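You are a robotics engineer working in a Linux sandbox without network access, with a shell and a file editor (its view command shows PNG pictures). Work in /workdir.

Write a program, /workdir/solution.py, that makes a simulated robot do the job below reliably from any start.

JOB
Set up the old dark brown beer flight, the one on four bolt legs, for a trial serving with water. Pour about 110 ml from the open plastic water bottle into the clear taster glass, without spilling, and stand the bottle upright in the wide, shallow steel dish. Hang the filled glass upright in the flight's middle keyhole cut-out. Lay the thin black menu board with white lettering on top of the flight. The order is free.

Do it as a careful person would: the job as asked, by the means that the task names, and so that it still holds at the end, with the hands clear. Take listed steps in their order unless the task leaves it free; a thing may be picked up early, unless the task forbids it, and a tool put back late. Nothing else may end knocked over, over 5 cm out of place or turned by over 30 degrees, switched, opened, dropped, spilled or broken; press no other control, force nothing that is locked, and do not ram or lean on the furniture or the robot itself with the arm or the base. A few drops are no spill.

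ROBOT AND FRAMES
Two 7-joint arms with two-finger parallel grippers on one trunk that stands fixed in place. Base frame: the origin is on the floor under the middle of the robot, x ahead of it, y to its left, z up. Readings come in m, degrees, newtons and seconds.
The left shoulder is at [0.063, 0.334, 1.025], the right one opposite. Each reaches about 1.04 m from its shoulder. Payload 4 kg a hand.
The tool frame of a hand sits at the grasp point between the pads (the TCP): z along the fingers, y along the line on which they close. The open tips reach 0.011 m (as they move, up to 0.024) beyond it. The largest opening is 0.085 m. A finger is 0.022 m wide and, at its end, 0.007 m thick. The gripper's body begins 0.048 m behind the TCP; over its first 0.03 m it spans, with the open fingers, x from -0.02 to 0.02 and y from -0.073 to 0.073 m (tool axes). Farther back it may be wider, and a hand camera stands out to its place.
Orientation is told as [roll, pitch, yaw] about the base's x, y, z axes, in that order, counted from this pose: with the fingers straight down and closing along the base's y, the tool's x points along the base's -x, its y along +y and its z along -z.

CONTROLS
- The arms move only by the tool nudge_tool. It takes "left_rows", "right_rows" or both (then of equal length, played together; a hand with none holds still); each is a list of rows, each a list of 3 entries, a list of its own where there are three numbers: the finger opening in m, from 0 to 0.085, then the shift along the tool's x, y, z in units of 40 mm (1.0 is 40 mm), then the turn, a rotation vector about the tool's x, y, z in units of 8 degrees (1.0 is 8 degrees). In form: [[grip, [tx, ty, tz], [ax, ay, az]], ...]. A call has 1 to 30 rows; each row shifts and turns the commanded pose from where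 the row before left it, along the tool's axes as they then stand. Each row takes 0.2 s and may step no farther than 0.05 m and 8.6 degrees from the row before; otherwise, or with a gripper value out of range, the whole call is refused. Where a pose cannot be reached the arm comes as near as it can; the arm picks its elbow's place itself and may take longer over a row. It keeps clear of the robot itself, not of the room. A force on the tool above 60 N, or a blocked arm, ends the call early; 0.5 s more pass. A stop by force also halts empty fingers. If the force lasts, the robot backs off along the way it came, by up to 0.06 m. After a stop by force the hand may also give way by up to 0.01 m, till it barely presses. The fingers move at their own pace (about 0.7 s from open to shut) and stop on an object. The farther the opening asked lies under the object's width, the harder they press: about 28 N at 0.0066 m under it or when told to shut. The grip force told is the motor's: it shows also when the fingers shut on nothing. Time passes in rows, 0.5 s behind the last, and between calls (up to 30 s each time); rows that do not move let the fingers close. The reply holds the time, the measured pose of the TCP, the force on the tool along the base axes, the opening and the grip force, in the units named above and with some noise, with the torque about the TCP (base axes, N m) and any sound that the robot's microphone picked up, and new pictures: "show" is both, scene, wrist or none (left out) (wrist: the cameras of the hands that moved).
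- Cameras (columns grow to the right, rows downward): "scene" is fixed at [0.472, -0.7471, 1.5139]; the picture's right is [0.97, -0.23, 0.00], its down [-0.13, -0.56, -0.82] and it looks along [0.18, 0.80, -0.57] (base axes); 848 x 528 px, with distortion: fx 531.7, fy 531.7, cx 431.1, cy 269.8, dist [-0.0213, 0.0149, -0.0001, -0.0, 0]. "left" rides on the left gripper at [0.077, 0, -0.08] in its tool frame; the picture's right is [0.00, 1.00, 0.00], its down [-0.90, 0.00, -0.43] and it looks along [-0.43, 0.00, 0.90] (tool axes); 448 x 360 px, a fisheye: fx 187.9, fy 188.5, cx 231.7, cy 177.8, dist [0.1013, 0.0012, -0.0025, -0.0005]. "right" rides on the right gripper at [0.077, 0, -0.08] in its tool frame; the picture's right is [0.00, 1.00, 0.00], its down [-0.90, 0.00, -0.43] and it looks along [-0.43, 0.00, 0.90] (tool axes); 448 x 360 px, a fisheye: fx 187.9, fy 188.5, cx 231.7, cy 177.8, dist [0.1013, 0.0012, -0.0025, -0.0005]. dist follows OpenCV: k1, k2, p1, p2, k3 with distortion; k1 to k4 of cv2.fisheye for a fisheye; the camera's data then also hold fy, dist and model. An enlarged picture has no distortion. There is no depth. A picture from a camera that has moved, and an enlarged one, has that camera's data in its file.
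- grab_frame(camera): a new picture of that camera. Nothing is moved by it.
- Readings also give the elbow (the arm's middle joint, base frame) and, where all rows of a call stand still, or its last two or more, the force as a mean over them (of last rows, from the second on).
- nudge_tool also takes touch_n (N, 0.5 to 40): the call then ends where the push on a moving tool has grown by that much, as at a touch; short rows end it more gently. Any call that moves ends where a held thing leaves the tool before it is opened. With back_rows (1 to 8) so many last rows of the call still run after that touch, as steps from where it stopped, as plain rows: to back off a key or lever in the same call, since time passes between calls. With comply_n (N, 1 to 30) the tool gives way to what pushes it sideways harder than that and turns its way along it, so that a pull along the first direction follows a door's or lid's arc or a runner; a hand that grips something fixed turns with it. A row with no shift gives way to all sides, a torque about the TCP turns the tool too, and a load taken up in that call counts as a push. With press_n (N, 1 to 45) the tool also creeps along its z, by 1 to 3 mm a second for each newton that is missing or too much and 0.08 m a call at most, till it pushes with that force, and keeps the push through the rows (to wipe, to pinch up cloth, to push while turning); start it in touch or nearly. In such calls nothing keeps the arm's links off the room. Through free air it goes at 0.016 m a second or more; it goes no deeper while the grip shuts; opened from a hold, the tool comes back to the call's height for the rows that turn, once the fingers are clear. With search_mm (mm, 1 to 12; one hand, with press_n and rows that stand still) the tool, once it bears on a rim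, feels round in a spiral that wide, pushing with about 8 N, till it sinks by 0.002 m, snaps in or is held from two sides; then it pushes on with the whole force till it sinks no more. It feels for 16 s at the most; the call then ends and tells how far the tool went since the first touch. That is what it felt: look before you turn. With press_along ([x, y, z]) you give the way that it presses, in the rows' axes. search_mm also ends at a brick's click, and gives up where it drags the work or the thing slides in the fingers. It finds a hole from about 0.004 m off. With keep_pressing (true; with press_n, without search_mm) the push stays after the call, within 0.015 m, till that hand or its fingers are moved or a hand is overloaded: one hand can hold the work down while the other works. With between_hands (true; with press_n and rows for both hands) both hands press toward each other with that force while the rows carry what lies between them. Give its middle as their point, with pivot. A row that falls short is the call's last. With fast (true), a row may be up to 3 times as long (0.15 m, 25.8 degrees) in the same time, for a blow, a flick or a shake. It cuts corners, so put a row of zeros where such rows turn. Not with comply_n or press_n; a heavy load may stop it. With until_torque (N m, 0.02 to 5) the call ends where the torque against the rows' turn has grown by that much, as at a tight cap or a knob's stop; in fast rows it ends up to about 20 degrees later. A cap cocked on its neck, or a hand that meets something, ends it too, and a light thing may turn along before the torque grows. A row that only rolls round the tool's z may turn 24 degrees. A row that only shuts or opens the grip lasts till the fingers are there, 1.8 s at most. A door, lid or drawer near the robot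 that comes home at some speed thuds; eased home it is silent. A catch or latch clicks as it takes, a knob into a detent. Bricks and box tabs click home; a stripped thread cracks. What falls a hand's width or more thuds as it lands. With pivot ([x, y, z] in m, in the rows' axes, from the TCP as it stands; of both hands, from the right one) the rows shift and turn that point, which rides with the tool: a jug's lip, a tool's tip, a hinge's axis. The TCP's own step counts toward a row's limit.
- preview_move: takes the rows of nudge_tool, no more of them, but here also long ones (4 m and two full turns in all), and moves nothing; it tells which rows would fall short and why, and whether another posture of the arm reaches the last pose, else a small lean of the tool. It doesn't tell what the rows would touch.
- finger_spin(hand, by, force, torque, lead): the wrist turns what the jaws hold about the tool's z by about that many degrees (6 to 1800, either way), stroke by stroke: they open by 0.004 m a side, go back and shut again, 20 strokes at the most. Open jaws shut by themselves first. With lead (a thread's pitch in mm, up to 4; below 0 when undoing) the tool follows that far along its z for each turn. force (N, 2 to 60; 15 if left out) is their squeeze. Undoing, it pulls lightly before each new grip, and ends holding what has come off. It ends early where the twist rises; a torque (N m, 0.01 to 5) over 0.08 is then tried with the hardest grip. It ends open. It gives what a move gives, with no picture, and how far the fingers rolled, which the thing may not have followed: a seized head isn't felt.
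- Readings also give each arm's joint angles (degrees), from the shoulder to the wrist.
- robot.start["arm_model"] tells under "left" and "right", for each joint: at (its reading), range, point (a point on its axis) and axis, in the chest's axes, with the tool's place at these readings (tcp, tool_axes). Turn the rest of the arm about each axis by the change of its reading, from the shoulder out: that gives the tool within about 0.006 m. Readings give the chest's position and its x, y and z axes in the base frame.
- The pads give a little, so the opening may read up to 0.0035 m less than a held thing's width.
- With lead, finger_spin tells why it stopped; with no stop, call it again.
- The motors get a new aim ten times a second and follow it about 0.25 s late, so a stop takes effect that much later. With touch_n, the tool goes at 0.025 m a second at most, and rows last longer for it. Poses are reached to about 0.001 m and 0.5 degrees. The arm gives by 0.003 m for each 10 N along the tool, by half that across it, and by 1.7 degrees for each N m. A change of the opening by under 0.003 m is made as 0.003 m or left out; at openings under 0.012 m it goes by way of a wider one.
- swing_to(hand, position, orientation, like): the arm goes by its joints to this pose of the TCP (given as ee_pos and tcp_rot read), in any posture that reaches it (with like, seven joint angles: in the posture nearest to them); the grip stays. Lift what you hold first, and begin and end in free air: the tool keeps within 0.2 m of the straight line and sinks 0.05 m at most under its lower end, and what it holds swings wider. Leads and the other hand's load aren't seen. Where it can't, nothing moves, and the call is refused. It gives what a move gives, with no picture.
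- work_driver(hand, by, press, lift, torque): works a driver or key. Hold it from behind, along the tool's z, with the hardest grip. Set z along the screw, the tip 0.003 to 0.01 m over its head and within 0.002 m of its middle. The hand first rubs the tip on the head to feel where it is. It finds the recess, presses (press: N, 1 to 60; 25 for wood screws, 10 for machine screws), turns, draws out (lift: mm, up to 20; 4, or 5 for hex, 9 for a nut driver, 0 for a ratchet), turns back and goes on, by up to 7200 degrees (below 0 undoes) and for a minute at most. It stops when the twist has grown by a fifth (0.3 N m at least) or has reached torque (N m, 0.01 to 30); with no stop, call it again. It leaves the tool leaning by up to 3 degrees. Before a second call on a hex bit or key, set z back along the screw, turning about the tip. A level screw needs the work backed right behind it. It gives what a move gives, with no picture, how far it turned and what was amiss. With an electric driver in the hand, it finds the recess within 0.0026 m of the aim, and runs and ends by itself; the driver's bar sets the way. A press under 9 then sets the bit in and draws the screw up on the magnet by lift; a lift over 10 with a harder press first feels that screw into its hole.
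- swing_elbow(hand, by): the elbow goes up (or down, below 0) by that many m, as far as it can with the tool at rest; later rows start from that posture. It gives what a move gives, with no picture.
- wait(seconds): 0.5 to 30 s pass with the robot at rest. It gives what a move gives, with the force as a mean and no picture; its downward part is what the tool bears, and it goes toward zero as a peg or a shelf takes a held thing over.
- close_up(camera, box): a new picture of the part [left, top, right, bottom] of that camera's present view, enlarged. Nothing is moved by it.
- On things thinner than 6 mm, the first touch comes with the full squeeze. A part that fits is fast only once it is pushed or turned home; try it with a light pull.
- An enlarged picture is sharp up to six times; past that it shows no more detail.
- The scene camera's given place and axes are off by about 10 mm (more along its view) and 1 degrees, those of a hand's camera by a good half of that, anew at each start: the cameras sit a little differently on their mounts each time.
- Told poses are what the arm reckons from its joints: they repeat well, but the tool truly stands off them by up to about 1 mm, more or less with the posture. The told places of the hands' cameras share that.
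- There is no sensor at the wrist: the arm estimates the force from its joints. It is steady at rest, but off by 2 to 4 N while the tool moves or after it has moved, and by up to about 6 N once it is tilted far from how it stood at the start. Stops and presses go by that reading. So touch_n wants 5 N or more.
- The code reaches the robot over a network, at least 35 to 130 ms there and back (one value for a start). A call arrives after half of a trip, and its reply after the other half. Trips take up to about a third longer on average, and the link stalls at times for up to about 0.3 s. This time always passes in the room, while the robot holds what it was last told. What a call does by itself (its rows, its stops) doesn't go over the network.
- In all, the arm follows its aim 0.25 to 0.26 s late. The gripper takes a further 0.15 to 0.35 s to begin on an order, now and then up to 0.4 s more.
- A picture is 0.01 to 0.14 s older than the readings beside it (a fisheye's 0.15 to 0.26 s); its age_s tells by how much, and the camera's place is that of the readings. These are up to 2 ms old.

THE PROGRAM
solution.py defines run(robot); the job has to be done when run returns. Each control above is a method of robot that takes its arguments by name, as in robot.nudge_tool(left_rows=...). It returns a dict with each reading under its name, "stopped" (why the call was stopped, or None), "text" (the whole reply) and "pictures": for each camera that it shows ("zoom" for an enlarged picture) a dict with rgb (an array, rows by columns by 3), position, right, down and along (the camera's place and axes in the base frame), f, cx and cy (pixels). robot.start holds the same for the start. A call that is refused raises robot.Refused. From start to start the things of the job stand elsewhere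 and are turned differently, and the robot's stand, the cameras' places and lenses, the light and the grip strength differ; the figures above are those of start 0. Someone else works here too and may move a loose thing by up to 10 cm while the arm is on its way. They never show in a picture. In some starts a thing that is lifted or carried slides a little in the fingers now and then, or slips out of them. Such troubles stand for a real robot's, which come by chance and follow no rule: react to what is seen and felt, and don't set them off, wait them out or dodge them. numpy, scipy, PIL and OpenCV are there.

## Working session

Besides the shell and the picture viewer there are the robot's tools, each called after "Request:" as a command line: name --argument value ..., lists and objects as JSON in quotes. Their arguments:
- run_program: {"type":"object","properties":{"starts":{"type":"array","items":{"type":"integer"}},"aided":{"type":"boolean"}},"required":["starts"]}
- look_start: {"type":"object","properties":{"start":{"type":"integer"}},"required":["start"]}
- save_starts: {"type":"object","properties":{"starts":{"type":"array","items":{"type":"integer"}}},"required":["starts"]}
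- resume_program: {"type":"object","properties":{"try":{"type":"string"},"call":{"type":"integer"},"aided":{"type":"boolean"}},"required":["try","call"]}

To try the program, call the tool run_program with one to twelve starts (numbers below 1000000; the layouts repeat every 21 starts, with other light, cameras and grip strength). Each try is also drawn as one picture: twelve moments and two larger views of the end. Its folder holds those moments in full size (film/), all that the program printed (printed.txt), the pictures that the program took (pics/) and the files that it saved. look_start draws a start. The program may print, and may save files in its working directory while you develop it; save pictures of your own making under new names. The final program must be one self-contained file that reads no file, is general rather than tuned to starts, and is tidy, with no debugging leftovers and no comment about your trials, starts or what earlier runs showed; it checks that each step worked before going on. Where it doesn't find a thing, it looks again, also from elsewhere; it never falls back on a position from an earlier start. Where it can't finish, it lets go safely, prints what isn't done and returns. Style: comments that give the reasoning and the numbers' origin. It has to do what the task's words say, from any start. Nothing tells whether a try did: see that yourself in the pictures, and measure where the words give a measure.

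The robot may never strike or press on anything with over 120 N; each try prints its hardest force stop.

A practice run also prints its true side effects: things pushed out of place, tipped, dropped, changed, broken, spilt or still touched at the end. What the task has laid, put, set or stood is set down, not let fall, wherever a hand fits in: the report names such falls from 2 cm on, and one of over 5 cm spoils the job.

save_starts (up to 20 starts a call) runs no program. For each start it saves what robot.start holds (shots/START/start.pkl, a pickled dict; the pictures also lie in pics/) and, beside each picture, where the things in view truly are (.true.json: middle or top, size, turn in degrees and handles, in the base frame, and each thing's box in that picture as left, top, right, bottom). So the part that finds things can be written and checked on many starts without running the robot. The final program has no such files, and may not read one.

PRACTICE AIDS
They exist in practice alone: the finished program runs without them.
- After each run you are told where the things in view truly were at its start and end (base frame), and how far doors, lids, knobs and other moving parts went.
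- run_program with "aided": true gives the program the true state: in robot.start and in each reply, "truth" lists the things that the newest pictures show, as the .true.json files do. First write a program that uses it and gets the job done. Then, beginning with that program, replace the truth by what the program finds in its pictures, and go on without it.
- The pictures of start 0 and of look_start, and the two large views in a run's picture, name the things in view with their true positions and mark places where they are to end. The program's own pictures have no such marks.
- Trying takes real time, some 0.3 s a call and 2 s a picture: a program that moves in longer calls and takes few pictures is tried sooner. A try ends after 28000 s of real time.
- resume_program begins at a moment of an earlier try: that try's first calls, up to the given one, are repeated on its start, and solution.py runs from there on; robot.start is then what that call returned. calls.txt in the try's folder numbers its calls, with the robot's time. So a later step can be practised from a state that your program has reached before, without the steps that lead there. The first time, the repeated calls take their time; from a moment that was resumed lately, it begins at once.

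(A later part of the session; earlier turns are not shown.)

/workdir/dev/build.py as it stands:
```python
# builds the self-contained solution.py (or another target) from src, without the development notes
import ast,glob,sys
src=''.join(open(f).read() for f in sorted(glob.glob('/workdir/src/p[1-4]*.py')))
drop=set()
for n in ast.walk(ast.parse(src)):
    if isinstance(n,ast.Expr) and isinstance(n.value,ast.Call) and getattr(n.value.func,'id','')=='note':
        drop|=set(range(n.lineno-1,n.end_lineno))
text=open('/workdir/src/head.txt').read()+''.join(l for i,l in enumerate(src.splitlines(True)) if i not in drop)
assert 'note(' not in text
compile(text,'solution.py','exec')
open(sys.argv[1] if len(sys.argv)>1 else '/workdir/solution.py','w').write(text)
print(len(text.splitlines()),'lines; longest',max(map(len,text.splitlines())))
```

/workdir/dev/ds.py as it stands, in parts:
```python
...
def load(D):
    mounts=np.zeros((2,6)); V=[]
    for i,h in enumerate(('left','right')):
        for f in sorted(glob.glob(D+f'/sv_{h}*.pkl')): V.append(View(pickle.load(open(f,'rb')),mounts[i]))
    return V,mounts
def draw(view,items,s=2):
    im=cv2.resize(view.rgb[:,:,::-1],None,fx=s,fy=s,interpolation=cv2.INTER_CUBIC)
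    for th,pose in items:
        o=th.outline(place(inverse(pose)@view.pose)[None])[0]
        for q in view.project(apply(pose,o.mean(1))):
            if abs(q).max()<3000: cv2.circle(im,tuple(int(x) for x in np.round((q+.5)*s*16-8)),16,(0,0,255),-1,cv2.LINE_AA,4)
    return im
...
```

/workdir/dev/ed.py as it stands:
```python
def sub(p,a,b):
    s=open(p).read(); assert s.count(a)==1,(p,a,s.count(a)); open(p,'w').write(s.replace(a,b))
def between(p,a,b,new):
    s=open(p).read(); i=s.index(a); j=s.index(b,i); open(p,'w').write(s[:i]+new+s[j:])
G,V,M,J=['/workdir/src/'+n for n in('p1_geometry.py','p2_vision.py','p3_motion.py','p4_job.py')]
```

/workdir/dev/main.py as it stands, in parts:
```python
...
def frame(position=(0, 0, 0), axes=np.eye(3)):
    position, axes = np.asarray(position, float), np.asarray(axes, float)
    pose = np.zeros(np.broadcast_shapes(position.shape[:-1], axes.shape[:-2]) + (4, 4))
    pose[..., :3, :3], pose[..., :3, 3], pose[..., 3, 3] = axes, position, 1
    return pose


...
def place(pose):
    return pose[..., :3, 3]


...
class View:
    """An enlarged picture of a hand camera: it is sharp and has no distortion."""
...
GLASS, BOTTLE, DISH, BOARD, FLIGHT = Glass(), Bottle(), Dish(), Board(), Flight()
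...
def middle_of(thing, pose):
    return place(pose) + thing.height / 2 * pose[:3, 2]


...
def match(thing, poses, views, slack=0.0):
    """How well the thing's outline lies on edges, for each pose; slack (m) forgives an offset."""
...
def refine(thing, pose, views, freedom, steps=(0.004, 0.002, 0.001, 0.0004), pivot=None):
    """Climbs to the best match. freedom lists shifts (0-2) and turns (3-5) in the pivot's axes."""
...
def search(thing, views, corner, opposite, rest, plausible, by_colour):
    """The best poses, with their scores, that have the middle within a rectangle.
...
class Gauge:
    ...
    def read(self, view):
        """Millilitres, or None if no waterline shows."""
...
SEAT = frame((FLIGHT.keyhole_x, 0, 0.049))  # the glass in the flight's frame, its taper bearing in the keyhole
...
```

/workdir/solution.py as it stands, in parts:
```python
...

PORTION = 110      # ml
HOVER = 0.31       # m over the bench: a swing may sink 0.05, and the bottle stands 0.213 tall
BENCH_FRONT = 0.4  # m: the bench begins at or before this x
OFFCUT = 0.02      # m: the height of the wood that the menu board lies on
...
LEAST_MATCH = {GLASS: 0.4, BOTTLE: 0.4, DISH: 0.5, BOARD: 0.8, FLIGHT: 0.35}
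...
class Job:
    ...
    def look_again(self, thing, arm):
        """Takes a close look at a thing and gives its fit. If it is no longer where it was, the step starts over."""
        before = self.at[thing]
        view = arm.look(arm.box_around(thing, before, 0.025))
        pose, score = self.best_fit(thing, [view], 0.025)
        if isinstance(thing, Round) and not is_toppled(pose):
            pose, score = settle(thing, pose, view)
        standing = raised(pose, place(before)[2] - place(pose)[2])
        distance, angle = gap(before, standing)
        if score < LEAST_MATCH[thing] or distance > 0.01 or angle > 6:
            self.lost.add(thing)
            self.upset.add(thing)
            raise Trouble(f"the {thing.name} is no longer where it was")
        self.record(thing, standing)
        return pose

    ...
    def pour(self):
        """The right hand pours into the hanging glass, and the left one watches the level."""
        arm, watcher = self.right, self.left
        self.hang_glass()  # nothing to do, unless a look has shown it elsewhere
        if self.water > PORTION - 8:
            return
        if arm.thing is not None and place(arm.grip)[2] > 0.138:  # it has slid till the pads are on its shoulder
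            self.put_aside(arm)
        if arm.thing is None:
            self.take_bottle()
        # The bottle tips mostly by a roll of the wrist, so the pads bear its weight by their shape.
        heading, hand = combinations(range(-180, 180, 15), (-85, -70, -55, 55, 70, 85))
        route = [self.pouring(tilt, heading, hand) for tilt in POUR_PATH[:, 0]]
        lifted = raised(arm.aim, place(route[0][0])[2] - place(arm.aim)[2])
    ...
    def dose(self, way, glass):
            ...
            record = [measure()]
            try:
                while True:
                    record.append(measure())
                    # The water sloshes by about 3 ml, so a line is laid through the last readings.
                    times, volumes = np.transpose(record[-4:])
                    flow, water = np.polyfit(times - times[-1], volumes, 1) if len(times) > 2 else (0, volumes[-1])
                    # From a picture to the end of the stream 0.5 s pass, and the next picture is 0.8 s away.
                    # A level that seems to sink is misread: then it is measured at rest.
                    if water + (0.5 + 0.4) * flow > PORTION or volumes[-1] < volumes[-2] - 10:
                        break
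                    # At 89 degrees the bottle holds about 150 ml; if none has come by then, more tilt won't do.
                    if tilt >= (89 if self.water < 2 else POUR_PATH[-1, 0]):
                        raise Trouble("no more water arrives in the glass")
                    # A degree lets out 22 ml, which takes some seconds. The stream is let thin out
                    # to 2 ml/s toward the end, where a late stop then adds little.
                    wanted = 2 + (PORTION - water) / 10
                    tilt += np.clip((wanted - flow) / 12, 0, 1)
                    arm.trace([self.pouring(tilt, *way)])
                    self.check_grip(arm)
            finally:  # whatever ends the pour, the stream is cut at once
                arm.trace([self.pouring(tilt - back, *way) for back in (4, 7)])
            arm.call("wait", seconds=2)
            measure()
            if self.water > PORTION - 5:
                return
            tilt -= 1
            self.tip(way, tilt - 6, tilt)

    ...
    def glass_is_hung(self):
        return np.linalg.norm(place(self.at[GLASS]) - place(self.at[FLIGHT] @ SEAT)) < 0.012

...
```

Request:
run_program --starts '[159,158]' --aided true

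```text
start 159: the program ran to its end; ended at 317 s after 231 calls; force stops 0; side effects: none; picture: runs/051_start159/film.png
truly, at the start (base frame, m): water bottle middle [0.764, -0.081, 0.966], turned 134.0 degrees; taster glass middle [0.633, 0.115, 0.913], turned 13.0 degrees; steel parts dish middle [0.526, -0.187, 0.881], turned -24.0 degrees; old beer flight second keyhole top [0.752, 0.15, 0.906], turned -90.0 degrees; menu board middle [0.55, 0.23, 0.881], turned -90.0 degrees; old beer flight middle [0.783, 0.15, 0.959], turned -90.0 degrees; cherry offcut middle [0.55, 0.23, 0.87], turned -90.0 degrees; lid middle [0.5, -0.38, 0.866], turned -90.0 degrees
truly, at the end (base frame, m): water bottle middle [0.526, -0.186, 0.98], turned 105.0 degrees; taster glass middle [0.751, 0.15, 0.963], turned 13.0 degrees; steel parts dish middle [0.526, -0.187, 0.881], turned -24.0 degrees; old beer flight second keyhole top [0.752, 0.15, 0.906], turned -90.0 degrees; menu board middle [0.819, 0.15, 0.97], turned -91.0 degrees; old beer flight middle [0.783, 0.15, 0.959], turned -90.0 degrees; lid middle [0.5, -0.38, 0.866], turned -90.0 degrees; cherry offcut middle [0.55, 0.23, 0.87], turned -90.0 degrees; small-headed carriage bolt middle [0.725, 0.017, 0.917], turned -90.0 degrees; grimy carriage bolt middle [0.727, 0.284, 0.917], turned -90.0 degrees; oak flight board middle [0.78, -0.35, 0.975], turned -90.0 degrees
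truly, parts that move: first toolbox latch turns from 0 (shut) to 80 (open) degrees: -0 at the start, -0 to -0 on the way, -0 at the end; second toolbox latch turns from 0 (shut) to 80 (open) degrees: -0 at the start, -0 to -0 on the way, -0 at the end; toolbox handle turns from 0 (shut) to 90 (open) degrees: -0 at the start, -0 to -0 on the way, -0 at the end; top tool drawer slides from 0 (shut) to 360 (open) mm: 0 at the start, 0 to 0 on the way, 0 at the end; middle tool drawer slides from 0 (shut) to 360 (open) mm: 0 at the start, 0 to 0 on the way, 0 at the end; toolbox lid turns from 0 (shut) to 100 (open) degrees: -0 at the start, -0 to -0 on the way, -0 at the end; top supply drawer slides from 0 (shut) to 360 (open) mm: 0 at the start, 0 to 0 on the way, 0 at the end
Done, with 111 ml in the glass.

start 158: the program ran to its end; ended at 320 s after 228 calls; force stops 0; side effects: none; picture: runs/051_start158/film.png
truly, at the start (base frame, m): water bottle middle [0.721, -0.059, 0.966], turned -42.0 degrees; taster glass middle [0.53, 0.064, 0.913], turned 153.0 degrees; steel parts dish middle [0.506, -0.134, 0.881], turned 176.0 degrees; old beer flight second keyhole top [0.752, 0.15, 0.906], turned -90.0 degrees; menu board middle [0.55, 0.23, 0.881], turned -90.0 degrees; old beer flight middle [0.783, 0.15, 0.959], turned -90.0 degrees; cherry offcut middle [0.55, 0.23, 0.87], turned -90.0 degrees; lid middle [0.5, -0.38, 0.866], turned -90.0 degrees; work light button middle [0.66, 0.468, 1.153], slid to -0.0 (shut 0.0, open 0.002)
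truly, at the end (base frame, m): water bottle middle [0.505, -0.133, 0.98], turned -15.0 degrees; taster glass middle [0.751, 0.15, 0.962], turned 174.0 degrees; steel parts dish middle [0.506, -0.134, 0.881], turned 176.0 degrees; old beer flight second keyhole top [0.752, 0.149, 0.906], turned -90.0 degrees; menu board middle [0.82, 0.149, 0.97], turned -90.0 degrees; old beer flight middle [0.783, 0.15, 0.959], turned -90.0 degrees; work light button middle [0.66, 0.468, 1.153], slid to -0.0 (shut 0.0, open 0.002); lid middle [0.5, -0.38, 0.866], turned -90.0 degrees; cherry offcut middle [0.55, 0.23, 0.87], turned -90.0 degrees; oak flight board middle [0.78, -0.35, 0.975], turned -90.0 degrees; small-headed carriage bolt middle [0.725, 0.017, 0.917], turned -90.0 degrees; assembly cradle middle [0.78, -0.35, 0.912], turned -90.0 degrees; grimy carriage bolt middle [0.727, 0.284, 0.917], turned -90.0 degrees
truly, parts that move: work light button slides from 0 (shut) to 2 (open) mm: -0 at the start, -0 to -0 on the way, -0 at the end; first toolbox latch turns from 0 (shut) to 80 (open) degrees: -0 at the start, -0 to -0 on the way, -0 at the end; second toolbox latch turns from 0 (shut) to 80 (open) degrees: -0 at the start, -0 to -0 on the way, -0 at the end; top tool drawer slides from 0 (shut) to 360 (open) mm: 0 at the start, 0 to 0 on the way, 0 at the end; middle tool drawer slides from 0 (shut) to 360 (open) mm: 0 at the start, 0 to 0 on the way, 0 at the end; toolbox handle turns from 0 (shut) to 90 (open) degrees: -0 at the start, -0 to -0 on the way, -0 at the end; toolbox lid turns from 0 (shut) to 100 (open) degrees: -0 at the start, -0 to -0 on the way, -0 at the end; top supply drawer slides from 0 (shut) to 360 (open) mm: 0 at the start, 0 to 0 on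 the way, 0 at the end
Done, with 110 ml in the glass.
```

```bash
cd /workdir; cp dev/cand_v6.py solution.py; d=$(ls -d runs/*_start159 | tail -1); echo $d; cut -c1-170 $d/log.txt | grep -v "swing " | sed -n '/reach the bottle/,$p' | head -150
```

```text
runs/051_start159
c84 174.3 reach the bottle: 87 of 160, cost 1.4
c84 174.3 grip az 11 pitch 20 joints [ 31.   7.  -0. 115. -61. -22.  52.]
c88 183.1 [16] detect bottle at 0.860: 0.99 / 0.16 pos [ 0.7636 -0.0808  0.8598] err [-0.4  0.2  0.3] tilt 0
c88 183.1 again bottle 0.99 moved 0.6 lift 0.0
c91 185.5 [17] detect bottle at 0.860: 0.99 / 0.00 pos [ 0.7636 -0.0808  0.8598] err [-0.4  0.2  0.3] tilt 0
c91 185.5 again bottle 0.99 moved 0.0 lift 0.0
c94 187.7 [18] detect bottle at 0.860: 0.88 / 0.31 pos [ 0.7638 -0.0802  0.8598] err [-0.2  0.8  0.3] tilt 0
c94 187.7 again bottle 0.88 moved 0.6 lift 0.0
c96 191.7 width 0.0600 force 40.7
c97 193.6 grip check width 0.0600
c97 193.6 pour: 19 of 144, cost 2.9
c97 193.6 watch the glass: 45 of 54, cost 0.4
c97 193.6 watch the glass: 70 of 7776, cost 12.2
c97 193.6 route cost 2.9; watch az -40 pitch 20 at [0.61 0.27 0.99] cost 9.3
c101 203.8 [19] detect glass at 0.909: 0.54 / 0.00 pos [0.7577 0.1452 0.9088] err [ 6.7 -4.8 -1.7] tilt 0
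c101 203.8 again glass 0.58 moved 5.5 lift 1.0
c101 203.8 pour heading 90 hand -85
c105 209.3 ring 1.00 neck 0.64
c105 209.3 [20] in hand bottle shift [-0.1 -1.   3.6] turn 2.0 width 0.0592 pos [0.7543 0.0204 1.009 ] err [-0.   0.8 -0.6] tilt 1
c106 209.3 [21] detect glass at 0.909: 0.55 / 0.00 pos [0.7575 0.1453 0.9088] err [ 6.5 -4.7 -1.7] tilt 0
c106 209.3 again glass 0.61 moved 7.6 lift 3.0
c111 216.8 ring 1.00 neck 0.69
c111 216.8 [22] in hand bottle shift [0.1 0.2 0.4] turn 0.0 width 0.0595 pos [ 0.7494 -0.047   1.0154] err [ 0.3 -0.1 -1. ] tilt 45
c112 216.8 [23] detect glass at 0.909: 0.55 / 0.00 pos [0.7565 0.1431 0.9088] err [ 5.5 -6.9 -1.7] tilt 0
c112 216.8 again glass 0.57 moved 3.5 lift 2.0
c117 222.2 ring 1.00 neck 0.68
c117 222.2 [24] in hand bottle shift [-1.2  0.4  3. ] turn 0.5 width 0.0595 pos [ 0.7548 -0.0649  1.0077] err [ 3.  -2.9 -1.7] tilt 70
c118 222.2 [25] detect glass at 0.909: 0.58 / 0.00 pos [0.7566 0.143  0.9088] err [ 5.6 -7.  -1.7] tilt 0
c118 222.2 again glass 0.59 moved 3.0 lift 3.0
c122 224.3 [26] gauge 31.6 peak 2.1 match 1.02
c122 224.3 t 224.30 tilt 70.00 real 69.85 water 0.0
c123 224.3 [27] gauge 50.7 peak 3.0 match 1.00
c123 224.3 t 224.30 tilt 70.00 real 69.85 water 0.0
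c124 225.3 grip check width 0.0595
c125 225.3 [28] gauge 52.1 peak 2.0 match 1.03
c125 225.3 t 225.30 tilt 71.00 real 70.89 water 0.0
c126 226.2 grip check width 0.0595
c127 226.2 [29] gauge 135.5 peak 2.6 match 1.07
c127 226.2 t 226.20 tilt 72.00 real 71.99 water 0.0
c128 227.1 grip check width 0.0595
c129 227.1 [30] gauge 49.3 peak 2.0 match 1.03
c129 227.1 t 227.10 tilt 73.00 real 72.91 water 0.0
c130 227.9 grip check width 0.0595
c131 227.9 [31] gauge 135.5 peak 2.9 match 1.03
c131 227.9 t 227.90 tilt 74.00 real 74.04 water 0.0
c132 228.8 grip check width 0.0595
c133 228.8 [32] gauge 39.9 peak 2.5 match 1.06
c133 228.8 t 228.80 tilt 75.00 real 74.80 water 0.0
c134 229.7 grip check width 0.0595
c135 229.7 [33] gauge 54.3 peak 2.4 match 1.03
c135 229.7 t 229.70 tilt 76.00 real 75.74 water 0.0
c136 230.6 grip check width 0.0595
c137 230.6 [34] gauge 136.5 peak 2.1 match 1.04
c137 230.6 t 230.60 tilt 77.00 real 76.56 water 0.0
c138 231.4 grip check width 0.0595
c139 231.4 [35] gauge 172.7 peak 2.7 match 1.04
c139 231.4 t 231.40 tilt 78.00 real 77.92 water 0.0
c140 232.3 grip check width 0.0595
c141 232.3 [36] gauge 171.5 peak 2.6 match 1.03
c141 232.3 t 232.30 tilt 79.00 real 78.96 water 0.0
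c142 233.2 grip check width 0.0595
c143 233.2 [37] gauge 137.5 peak 2.9 match 1.06
c143 233.2 t 233.20 tilt 80.00 real 79.85 water 0.0
c144 234.1 grip check width 0.0595
c145 234.1 [38] gauge 136.5 peak 3.2 match 1.06
c145 234.1 t 234.10 tilt 81.00 real 81.02 water 0.0
c146 234.9 grip check width 0.0595
c147 234.9 [39] gauge 50.7 peak 3.0 match 1.04
c147 234.9 t 234.90 tilt 82.00 real 81.71 water 0.0
c148 235.8 grip check width 0.0595
c149 235.8 [40] gauge 46.6 peak 2.4 match 1.04
c149 235.8 t 235.80 tilt 83.00 real 82.85 water 0.0
c150 236.7 grip check width 0.0595
c151 236.7 [41] gauge 50.7 peak 2.7 match 1.00
c151 236.7 t 236.70 tilt 84.00 real 83.80 water 0.0
c152 237.5 grip check width 0.0595
c153 237.5 [42] gauge 63.8 peak 3.3 match 1.06
c153 237.5 t 237.50 tilt 85.00 real 84.81 water 0.0
c154 238.4 grip check width 0.0595
c155 238.4 [43] gauge 10.3 peak 5.3 match 0.93
c155 238.4 t 238.40 tilt 86.00 real 85.79 water 0.0
c156 239.3 grip check width 0.0595
c157 239.3 [44] gauge 19.6 peak 13.2 match 0.94
c157 239.3 t 239.30 tilt 87.00 real 86.68 water 19.6
c158 240.2 grip check width 0.0595
c159 240.2 [45] gauge 32.8 peak 19.0 match 0.91
c159 240.2 t 240.20 tilt 87.39 real 87.47 water 32.8
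c160 241.0 grip check width 0.0595
c161 241.0 [46] gauge 45.2 peak 34.9 match 1.03
c161 241.0 t 241.00 tilt 87.39 real 87.44 water 45.2
c162 241.9 grip check width 0.0595
c163 241.9 [47] gauge 52.9 peak 49.0 match 1.06
c163 241.9 t 241.90 tilt 87.39 real 87.44 water 52.9
c164 242.8 grip check width 0.0595
c165 242.8 [48] gauge 59.3 peak 59.8 match 1.05
c165 242.8 t 242.80 tilt 87.39 real 87.44 water 59.3
c166 243.6 grip check width 0.0595
c167 243.6 [49] gauge 63.8 peak 75.8 match 0.99
c167 243.6 t 243.60 tilt 87.39 real 87.44 water 63.8
c168 244.5 grip check width 0.0595
c169 244.5 [50] gauge 66.1 peak 68.6 match 1.02
c169 244.5 t 244.50 tilt 87.39 real 87.44 water 66.1
c170 245.3 grip check width 0.0595
c171 245.3 [51] gauge 69.9 peak 30.8 match 1.03
c171 245.3 t 245.30 tilt 87.49 real 87.44 water 69.9
c172 246.2 grip check width 0.0595
c173 246.2 [52] gauge 76.2 peak 22.5 match 0.94
c173 246.2 t 246.20 tilt 87.66 real 87.44 water 76.2
c174 247.1 grip check width 0.0595
c175 247.1 [53] gauge 76.2 peak 36.9 match 1.02
c175 247.1 t 247.10 tilt 87.72 real 87.47 water 76.2
c176 247.9 grip check width 0.0595
c177 247.9 [54] gauge 77.8 peak 38.6 match 0.99
c177 247.9 t 247.90 tilt 87.80 real 87.81 water 77.8
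c178 248.8 grip check width 0.0595
c179 248.8 [55] gauge 80.2 peak 40.2 match 0.95
c179 248.8 t 248.80 tilt 88.00 real 87.81 water 80.2
c180 249.7 grip check width 0.0595
c181 249.7 [56] gauge 86.0 peak 26.8 match 1.02
c181 249.7 t 249.70 tilt 88.29 real 88.07 water 86.0
c182 250.6 grip check width 0.0595
c183 250.6 [57] gauge 88.5 peak 29.4 match 1.01
c183 250.6 t 250.60 tilt 88.36 real 88.16 water 88.5
c184 251.5 grip check width 0.0595
c185 251.5 [58] gauge 91.0 peak 28.2 match 1.02
c185 251.5 t 251.50 tilt 88.36 real 88.07 water 91.0
c186 252.4 grip check width 0.0595
c187 252.4 [59] gauge 91.9 peak 35.0 match 0.97
c187 252.4 t 252.40 tilt 88.36 real 88.16 water 91.9
c188 253.2 grip check width 0.0595
c189 253.2 [60] gauge 93.6 peak 30.1 match 0.91
c189 253.2 t 253.20 tilt 88.49 real 88.16 water 93.6
c190 254.2 grip check width 0.0595
c191 254.2 [61] gauge 95.3 peak 36.1 match 0.98
c191 254.2 t 254.20 tilt 88.64 real 88.54 water 95.3
c192 255.1 grip check width 0.0595
c193 255.1 [62] gauge 97.1 peak 31.8 match 0.94
c193 255.1 t 255.10 tilt 88.79 real 88.95 water 97.1
c194 255.9 grip check width 0.0595
c195 255.9 [63] gauge 102.3 peak 17.3 match 0.95
c195 255.9 t 255.90 tilt 88.91 real 88.95 water 102.3
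c196 256.8 grip check width 0.0595
c197 256.8 [64] gauge 105.9 peak 26.9 match 0.93
c197 256.8 t 256.80 tilt 88.91 real 88.95 water 105.9
c198 257.6 grip check width 0.0595
c199 257.6 [65] gauge 103.2 peak 22.4 match 0.93
c199 257.6 t 257.60 tilt 88.91 real 88.95 water 103.2
c200 258.5 grip check width 0.0595
c201 258.5 [66] gauge 108.7 peak 24.2 match 0.97
c201 258.5 t 258.50 tilt 88.91 real 88.95 water 108.7
```

```bash
cd /workdir/dev; cat > u2.py <<'EOF'
from ds import *
ims=[]
for f in sys.argv[1:]:
    d=pickle.load(open(f,'rb')); v=d['views'][0]; V=View(v,v['mount'])
    t=[t for t in d['truth'] if t['name']=='taster glass'][0]
    true=frame(np.array(t['centre'])-[0,0,.0525]); print(place(true),place(d['pose']),match(GLASS,np.array([true,d['pose']]),[V]))
    for p in (None,d['pose'],true):
        im=draw(V,[] if p is None else [(GLASS,p)],s=1); ims.append(cv2.resize(im,(420,int(420*im.shape[0]/im.shape[1]))))
h=max(i.shape[0] for i in ims); ims=[np.pad(i,((0,h-i.shape[0]),(0,0),(0,0))) for i in ims]
cv2.imwrite('/tmp/m.png',np.vstack([np.hstack(ims[i:i+3]) for i in range(0,len(ims),3)]))
EOF
python3 u2.py ../runs/051_start159/n019.pkl ../runs/051_start159/n025.pkl; cd ..; for f in runs/0[2-5]*/log.txt; do awk -v f=$f '/route cost/{w=$8} /pour heading/{p=1} p&&/detect glass at 0.9/{e=$0; sub(/.*err/,"",e); s=$8} p&&/again glass/{l=$0; sub(/.*again glass/,"",l)} /gauge/&&p{print f, "az",w, e, l; exit}' $f; done | sed 's/runs\///; s/\/log.txt//' | tail -60
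```

```text
[0.751  0.15   0.9105] [0.7577 0.1452 0.9088] [0.4415 0.5447]
[0.751  0.15   0.9105] [0.7566 0.143  0.9088] [0.4745 0.5806]
021_start11 az -90  
021_start15 az -60  
021_start3 az -90  
021_start7 az -60  
022_start2 az -90  
026_start100 az -75  
026_start101 az -90  
026_start102 az -75  
026_start103 az -90  
026_start104 az -75  
026_start105 az -75  
026_start106 az -90  
026_start107 az -90  
026_start108 az -90  
026_start109 az -105  
027_start3 az 0  [-0.9 -0.8  0.9] tilt 1 
027_start4 az -40  [ 2.4 -3.1 -0.8] tilt 2 
028_start110 az -20 c265 505.4 [43] detect glass at 0.908: 0.60 / 0.00 pos [0.7489 0.1011 0.9081] 
028_start111 az -30 c120 234.2 [25] detect glass at 0.909: 0.60 / 0.00 pos [0.7512 0.1488 0.9093] 
028_start112 az -20 c141 272.5 [29] detect glass at 0.909: 0.58 / 0.00 pos [0.7953 0.1    0.9088] 
028_start113 az -20 c117 233.7 [25] detect glass at 0.908: 0.55 / 0.00 pos [0.8083 0.1453 0.9079] 
028_start114 az -40 c148 298.7 [30] detect glass at 0.908: 0.57 / 0.00 pos [0.7504 0.1505 0.9083] 
028_start115 az -10 c135 257.1 [27] detect glass at 0.908: 0.70 / 0.00 pos [0.8002 0.1494 0.9085] 
028_start116 az -10 c247 477.2 [42] detect glass at 0.910: 0.63 / 0.00 pos [0.7458 0.1512 0.9099] 
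028_start117 az -40 c116 231.4 [25] detect glass at 0.909: 0.53 / 0.00 pos [0.7569 0.1454 0.9089] 
028_start118 az -30 c140 270.1 [27] detect glass at 0.908: 0.50 / 0.00 pos [0.7621 0.1462 0.9082] 
028_start119 az -20 c117 227.9 [25] detect glass at 0.909: 0.55 / 0.00 pos [0.7523 0.1969 0.9088] 
051_start158 az 0  [ 3.5 -0.9 -0.6] tilt 2  0.68 moved 0.1 lift 2.0
051_start159 az -40  [ 5.6 -7.  -1.7] tilt 0  0.59 moved 3.0 lift 3.0
```

View /tmp/m.png

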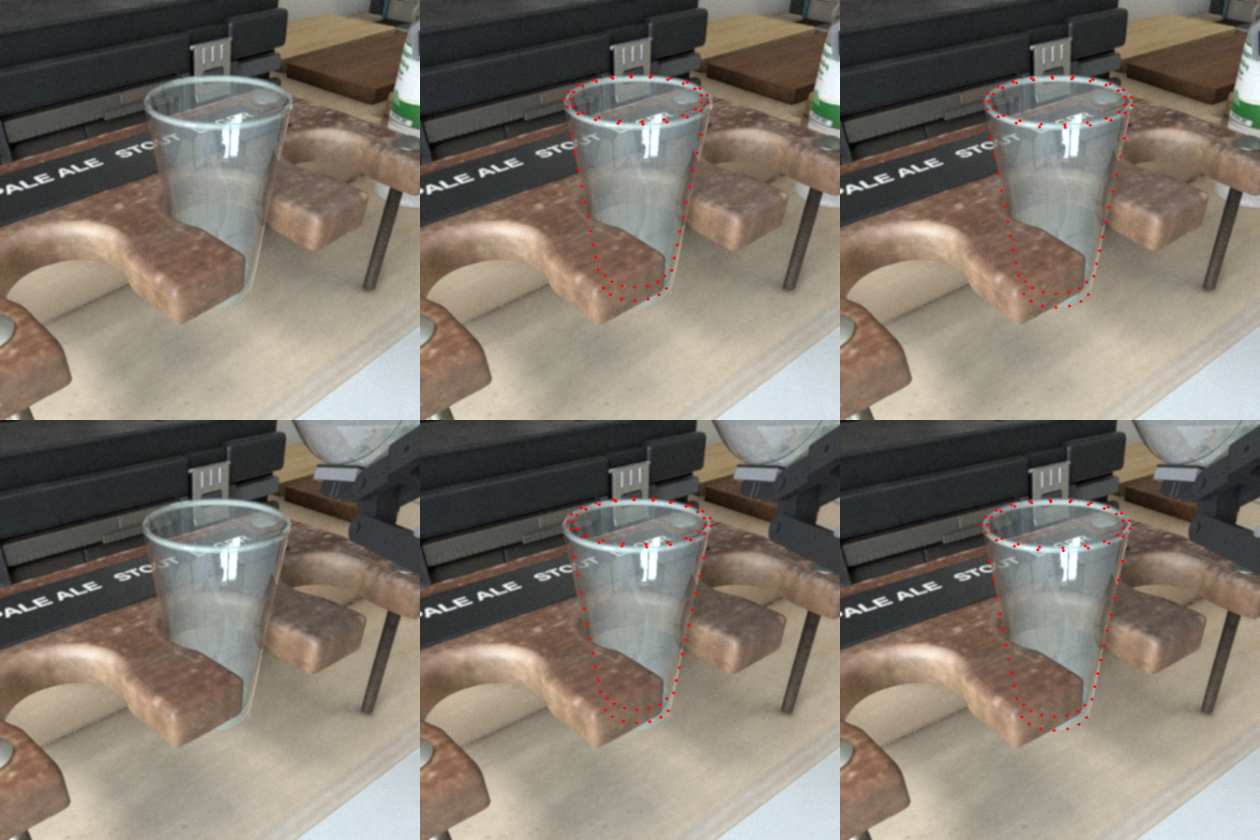

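```bash
cd /workdir/dev; cat > u3.py <<'EOF'
from ds import *
import main,re,os
main.note=lambda *a,**k: None
def fits_of(thing,before,view):
    area=middle_of(thing,before)[:2]+[[-.025],[.025]]
    pose,_=max(search(thing,[view],*area,before,lambda p:True,False),key=lambda f:f[1])
    sight, lifts = middle_of(thing, pose) - place(view.pose), np.arange(-0.005, 0.0051, 0.001)
    return [refine(thing, s, [view], [0, 1], steps=(0.002, 0.001, 0.0004)) for s in frame(np.outer(lifts / sight[2], sight)) @ pose],lifts
def go(run):
    L=open(run+'/log.txt').read().split('\n'); ns=[]; on=False; az=''
    for l in L:
        if 'watch the glass' in l: on=True
        if on and 'route cost' in l: az=l.split('az ')[1].split()[0]
        m=re.search(r'\[(\d+)\] detect glass at 0\.9',l)
        if on and m: ns.append(int(m[1]))
        if on and ('gauge' in l or 'Trouble' in l): break
    if len(ns)<2: return None
    ds=[pickle.load(open(run+'/n%03d.pkl'%n,'rb')) for n in ns]
    t=[t for t in ds[0]['truth'] or [] if t['name']=='taster glass']
    ref=np.array(t[0]['centre'][:2]) if t else place(ds[0]['at']['flight']@SEAT)[:2]
    F=[fits_of(GLASS,ds[0]['at']['glass'],View(d['views'][0],d['views'][0]['mount'])) for d in ds]
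    out='%s az %s %s start %.1f'%(os.path.basename(run),az,'T' if t else 'k',1e3*np.linalg.norm(place(ds[0]['at']['glass'])[:2]-ref))
    for s in (9,.03,.02):
        b=place(ds[0]['at']['glass'])[:2]; e=[]
        for fits,lifts in F:
            xy=np.array([place(p)[:2] for p,_ in fits]); sc=np.array([c for _,c in fits])
            k=np.argmax(sc-(lifts/.018)**2-((xy-b)**2).sum(1)/s**2); b=xy[k]; e.append('%.0f/%.2f'%(1e3*np.linalg.norm(b-ref),sc[k]))
        out+=' | '+' '.join(e)
    return out
if __name__=='__main__':
    from multiprocessing import Pool
    runs=[r for r in sorted(glob.glob('/workdir/runs/0[2-5]*')) if os.path.exists(r+'/log.txt') and int(r.split('/')[-1][:3])>=27]
    with Pool(2) as p:
        for o in p.imap(go,runs):
            if o: print(o,flush=True)
EOF
time OMP_NUM_THREADS=1 OPENBLAS_NUM_THREADS=1 timeout 240 python3 u3.py
```

```text
027_start3 az 0 T start 0.9 | 2/0.74 2/0.74 1/0.76 2/0.74 | 2/0.74 2/0.74 1/0.76 2/0.74 | 2/0.74 2/0.74 1/0.76 2/0.74
028_start111 az -30 k start 2.2 | 1/0.55 1/0.62 1/0.58 1/0.60 | 1/0.55 1/0.62 1/0.58 1/0.60 | 1/0.55 1/0.62 1/0.58 1/0.60
028_start113 az -20 k start 1.2 | 3/0.57 3/0.58 3/0.59 1/0.59 | 3/0.57 3/0.58 3/0.59 1/0.59 | 3/0.57 3/0.58 3/0.59 2/0.57
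028_start115 az -10 k start 1.1 | 2/0.70 2/0.68 2/0.69 2/0.69 | 2/0.70 2/0.68 2/0.69 2/0.69 | 2/0.70 2/0.68 2/0.69 2/0.69
028_start116 az -10 k start 1.4 | 2/0.63 6/0.65 6/0.63 2/0.65 | 2/0.63 6/0.65 6/0.63 6/0.63 | 2/0.63 6/0.65 6/0.63 6/0.63
028_start117 az -40 k start 0.3 | 2/0.57 2/0.58 2/0.58 2/0.57 | 2/0.57 2/0.58 2/0.58 2/0.57 | 2/0.57 2/0.58 2/0.58 2/0.57
028_start119 az -20 k start 1.3 | 2/0.59 1/0.59 2/0.63 2/0.64 | 2/0.59 1/0.59 2/0.63 2/0.64 | 1/0.57 1/0.59 2/0.63 2/0.64
051_start158 az 0 T start 2.5 | 1/0.68 1/0.72 1/0.72 1/0.70 | 1/0.68 1/0.72 1/0.72 1/0.70 | 1/0.68 1/0.72 1/0.72 1/0.70
051_start159 az -40 T start 0.2 | 5/0.58 5/0.58 2/0.57 9/0.58 | 5/0.58 5/0.58 6/0.56 9/0.58 | 3/0.57 5/0.58 6/0.56 9/0.58
real	0m2.637s
user	0m3.961s
sys	0m0.268s
```

```bash
cd /workdir; python3 - <<'EOF'
import glob,re
for d in sorted(glob.glob('runs/042_*')+glob.glob('runs/045_*')+glob.glob('runs/050_*')):
    c=[l.split() for l in open(d+'/calls.txt')]
    c=[(float(x[1]),x[3]) for x in c if len(x)>3]
    ml=re.findall(r'with (\d+) ml',open(d+'/printed.txt').read())
    # dosing stretches: alternating nudge/close_up, closed by a 2 s wait
    out=[];n=0
    for i in range(1,len(c)):
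        dt=c[i][0]-c[i-1][0]
        if c[i][1]=='close_up' and c[i-1][1]=='nudge_tool': n+=1
        if c[i][1]=='wait' and dt>2.3 and n>=1 and c[i-1][1]=='nudge_tool' and c[i-2][1]=='close_up' and c[i-1][0]-c[i-2][0]<1.5: out.append(n); n=0
    print(d[5:],ml,out)
EOF
grep -E "^c[0-9]+ [0-9.]+ t " runs/051_start158/log.txt | tail -32 | cut -d' ' -f4- | tr '\n' ';'; echo;  grep -E "^c[0-9]+ [0-9.]+ t " runs/051_start159/log.txt | tail -4 | cut -d' ' -f4- | tr '\n' ';'
```

```text
042_start132 ['110'] [42]
042_start133 ['115'] [44]
042_start134 ['120'] [34, 10]
042_start135 ['110'] [43]
042_start136 ['114'] [40]
042_start137 ['114'] []
042_start138 ['110'] [37]
042_start139 ['111'] [41]
042_start140 ['112'] [40]
042_start141 ['112'] [46]
045_start142 ['109'] [42]
045_start143 ['111'] [40]
045_start144 ['110'] [45]
045_start145 ['115'] [41]
045_start146 [] []
045_start147 ['111'] [40]
045_start148 ['111'] [45]
045_start149 ['109'] [39]
045_start150 ['110'] [40]
045_start151 ['110'] [41]
045_start152 ['113'] [40]
050_start153 ['120'] [43]
050_start154 ['120'] [35, 5, 8, 10]
050_start155 ['109'] [41]
050_start156 ['111'] [42]
050_start157 ['105'] [40]
050_start158 ['106'] [36]
050_start159 ['113'] [65]
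050_start160 ['110'] [41]
050_start161 ['118'] [46]
050_start162 ['111'] [40]
050_start163 ['120'] [42]
238.30 tilt 77.00 real 76.68 water 0.0;239.10 tilt 78.00 real 78.07 water 0.0;239.90 tilt 79.00 real 78.92 water 0.0;240.90 tilt 80.00 real 79.98 water 0.0;241.70 tilt 81.00 real 80.86 water 2.1;242.50 tilt 82.00 real 81.97 water 2.6;243.30 tilt 82.97 real 82.85 water 15.7;244.20 tilt 83.46 real 83.42 water 28.5;245.00 tilt 83.46 real 83.45 water 36.6;245.80 tilt 83.46 real 83.45 water 45.2;246.60 tilt 83.46 real 83.45 water 50.7;247.50 tilt 83.46 real 83.45 water 55.7;248.30 tilt 83.46 real 83.45 water 60.8;249.10 tilt 83.52 real 83.45 water 63.0;249.90 tilt 83.65 real 83.45 water 65.3;250.80 tilt 83.86 real 83.90 water 66.8;251.60 tilt 84.18 real 84.08 water 68.4;252.40 tilt 84.52 real 84.54 water 73.8;254.00 tilt 84.73 real 84.54 water 81.8;254.80 tilt 84.73 real 84.54 water 84.3;255.70 tilt 84.73 real 84.54 water 86.0;256.50 tilt 84.77 real 84.54 water 89.3;257.30 tilt 84.88 real 84.74 water 90.2;258.10 tilt 85.00 real 84.71 water 91.9;258.90 tilt 85.12 real 85.20 water 94.4;259.80 tilt 85.24 real 85.20 water 100.6;260.60 tilt 85.24 real 85.20 water 101.5;261.40 tilt 85.24 real 85.20 water 104.1;262.20 tilt 85.24 real 85.20 water 106.8;263.00 tilt 85.24 real 85.20 water 106.8;263.80 tilt 85.24 real 85.20 water 109.6;267.40 tilt 85.24 real 78.36 water 109.6;
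257.60 tilt 88.91 real 88.95 water 103.2;258.50 tilt 88.91 real 88.95 water 108.7;259.40 tilt 88.93 real 88.95 water 112.3;263.00 tilt 88.93 real 81.97 water 111.4;
```

```bash
cd /workdir; for f in runs/02[78]*/log.txt runs/03*/log.txt; do n=$(grep -cE "^c[0-9]+ [0-9.]+ t " $f); if [ $n -gt 10 ]; then echo "$f: $(grep -E "^c[0-9]+ [0-9.]+ t " $f | tail -14 | awk '{printf "%s(%.1f/%.1f) ", $10,$6,$8}')"; fi; done | sed 's/runs\///; s/\/log.txt//'; ls runs/*/pics -d 2>/dev/null | wc -l; ls runs/045_start145/pics | wc -l
```

```text
027_start3: 66.1(84.5/84.6) 71.5(85.0/85.2) 80.2(85.5/85.1) 83.5(85.5/85.1) 92.7(85.5/85.1) 95.3(85.5/85.1) 97.9(85.5/85.1) 48.0(85.5/85.1) 104.1(86.0/85.7) 48.0(86.5/86.4) 48.0(87.0/86.9) 123.7(87.5/87.5) 130.5(87.5/87.5) 135.5(87.5/80.3) 
027_start4: 0.0(82.0/81.9) 0.0(83.0/82.8) 0.0(84.0/83.8) 0.0(85.0/84.7) 0.0(86.0/85.7) 0.0(87.0/86.6) 0.0(88.0/87.8) 68.4(89.0/88.8) 88.5(89.0/88.8) 97.9(89.0/82.0) 101.5(88.0/88.1) 101.5(88.0/88.1) 106.8(88.5/88.3) 110.5(88.5/81.2) 
028_start110: 74.6(84.3/84.0) 76.2(84.4/84.0) 80.2(84.5/84.0) 82.7(84.6/84.6) 88.5(84.8/84.6) 88.5(84.8/84.6) 90.2(84.8/84.6) 90.2(84.9/84.6) 91.9(85.2/85.1) 94.4(85.4/85.0) 98.8(85.6/85.6) 103.2(85.6/85.6) 106.8(85.6/85.6) 107.7(85.6/78.5) 
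028_start111: 73.8(85.9/85.9) 77.0(86.0/85.9) 81.8(86.2/86.2) 85.1(86.2/86.2) 88.5(86.3/86.2) 90.2(86.3/86.2) 91.0(86.3/86.2) 91.9(86.4/86.5) 92.7(86.7/86.4) 95.3(86.9/86.7) 98.8(87.1/87.1) 104.1(87.2/87.2) 105.9(87.2/87.2) 107.7(87.2/80.1) 
028_start112: 73.8(83.2/83.1) 79.4(83.3/83.1) 78.6(83.3/83.1) 85.1(83.4/83.5) 90.2(83.5/83.4) 95.3(83.5/83.4) 92.7(83.5/83.4) 94.4(83.6/83.4) 94.4(83.8/83.9) 97.9(84.1/83.9) 99.7(84.2/84.2) 105.0(84.3/84.3) 108.7(84.3/84.3) 107.7(84.3/77.5) 
028_start113: 76.2(85.4/85.1) 77.0(85.5/85.1) 83.5(85.6/85.4) 86.0(85.7/85.4) 89.3(85.8/85.4) 86.8(85.8/85.4) 90.2(86.0/85.8) 91.0(86.2/86.1) 91.9(86.5/86.5) 92.7(86.7/86.5) 99.7(86.9/86.8) 105.9(86.9/86.8) 113.3(86.9/86.8) 114.2(86.9/80.0) 
028_start114: 86.0(85.8/85.8) 88.5(86.0/85.8) 91.9(86.2/86.2) 97.1(86.2/86.2) 99.7(86.2/86.2) 101.5(86.2/86.2) 103.2(86.2/86.2) 105.9(86.3/86.2) 105.9(86.3/86.2) 106.8(86.4/86.2) 106.8(86.5/86.2) 107.7(86.6/86.7) 111.4(86.8/86.7) 111.4(86.8/79.9) 
028_start115: 83.5(84.6/84.5) 85.1(84.6/84.5) 88.5(84.6/84.5) 90.2(84.7/84.5) 93.6(84.8/84.5) 93.6(84.8/84.5) 93.6(84.9/84.5) 94.4(85.1/85.1) 94.4(85.4/85.0) 99.7(85.6/85.4) 99.7(85.7/85.4) 105.9(85.7/85.4) 108.7(85.7/85.4) 109.6(85.7/78.8) 
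028_start116: 90.2(84.7/84.5) 95.3(84.8/84.5) 94.4(84.8/84.5) 94.4(84.9/84.5) 98.8(85.1/85.1) 102.3(85.2/85.1) 105.0(85.2/85.0) 104.1(85.2/85.1) 105.9(85.3/85.1) 105.9(85.4/85.1) 107.7(85.5/85.5) 108.7(85.6/85.5) 111.4(85.7/85.5) 113.3(85.7/78.5) 
028_start117: 91.0(88.6/88.5) 93.6(88.6/88.5) 94.4(88.6/88.6) 98.8(88.6/88.6) 97.9(88.7/88.6) 99.7(88.8/88.5) 99.7(88.9/88.6) 101.5(89.1/89.2) 105.0(89.3/89.2) 106.8(89.3/89.1) 105.0(89.3/89.2) 105.9(89.4/89.2) 111.4(89.6/89.4) 111.4(89.6/82.6) 
028_start118: 82.7(86.5/86.6) 80.2(86.5/86.6) 88.5(86.7/86.6) 88.5(86.9/86.6) 95.3(87.0/86.9) 96.2(87.0/86.9) 100.6(87.0/86.9) 97.9(87.0/86.9) 103.2(87.2/86.9) 103.2(87.2/86.9) 104.1(87.3/87.4) 109.6(87.4/87.4) 107.7(87.4/87.4) 111.4(87.4/80.3) 
028_start119: 86.0(86.3/86.2) 85.1(86.3/86.2) 89.3(86.5/86.4) 90.2(86.7/86.4) 95.3(86.8/86.7) 97.9(86.8/86.7) 101.5(86.8/86.8) 103.2(86.8/86.8) 103.2(86.8/86.8) 102.3(86.9/86.8) 103.2(87.1/87.0) 106.8(87.3/87.4) 109.6(87.4/87.3) 109.6(87.4/80.5) 
2
0ls: cannot access 'runs/045_start145/pics': No such file or directory
```

```bash
cd /workdir/dev; cat > e89.py <<'EOF'
from ed import *
sub(J,'''PORTION = 110      # ml
''','''PORTION = 110      # ml
ENOUGH = 103       # ml: from here on, a top-up would end farther from the portion than this
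''')
sub(J,'''        if self.water > PORTION - 8:
''','''        if self.water > ENOUGH:
''')
sub(J,'''            if self.water > PORTION - 5:
''','''            if self.water > ENOUGH:
''')
sub(J,'''                    # A level that seems to sink is misread: then it is measured at rest.
                    if water + (0.5 + 0.4) * flow > PORTION or volumes[-1] < volumes[-2] - 10:
''','''                    # However thin the stream, half of the 8 ml that the arm's next jerk lets out are reckoned with.
                    coming = max((0.5 + 0.4) * flow, 4)
                    # A level that seems to sink is misread: then it is measured at rest.
                    if water + coming > PORTION or volumes[-1] < volumes[-2] - 10:
''')
sub(J,'''        if score < LEAST_MATCH[thing] or distance > 0.01 or angle > 6:
''','''        # Where the plank hides the hanging glass's foot, its range is good to about 8 mm only.
        limit = 0.015 if thing is GLASS and self.glass_is_hung() else 0.01
        if score < LEAST_MATCH[thing] or distance > limit or angle > 6:
''')
EOF
python3 e89.py; python3 build.py; cd /workdir; python3 -c "import solution; print('ok')"; diff dev/cand_v6.py solution.py; cp solution.py dev/cand_v7.py; rm -rf dev/src_v7; cp -r src dev/src_v7
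```

```text
1688 lines; longest 120
ok
912a913
> ENOUGH = 103       # ml: from here on, a top-up would end farther from the portion than this
1143c1144,1146
<         if score < LEAST_MATCH[thing] or distance > 0.01 or angle > 6:
---
>         # Where the plank hides the hanging glass's foot, its range is good to about 8 mm only.
>         limit = 0.015 if thing is GLASS and self.glass_is_hung() else 0.01
>         if score < LEAST_MATCH[thing] or distance > limit or angle > 6:
1480c1483
<         if self.water > PORTION - 8:
---
>         if self.water > ENOUGH:
1537a1541,1542
>                     # However thin the stream, half of the 8 ml that the arm's next jerk lets out are reckoned with.
>                     coming = max((0.5 + 0.4) * flow, 4)
1539c1544
<                     if water + (0.5 + 0.4) * flow > PORTION or volumes[-1] < volumes[-2] - 10:
---
>                     if water + coming > PORTION or volumes[-1] < volumes[-2] - 10:
1554c1559
<             if self.water > PORTION - 5:
---
>             if self.water > ENOUGH:
```

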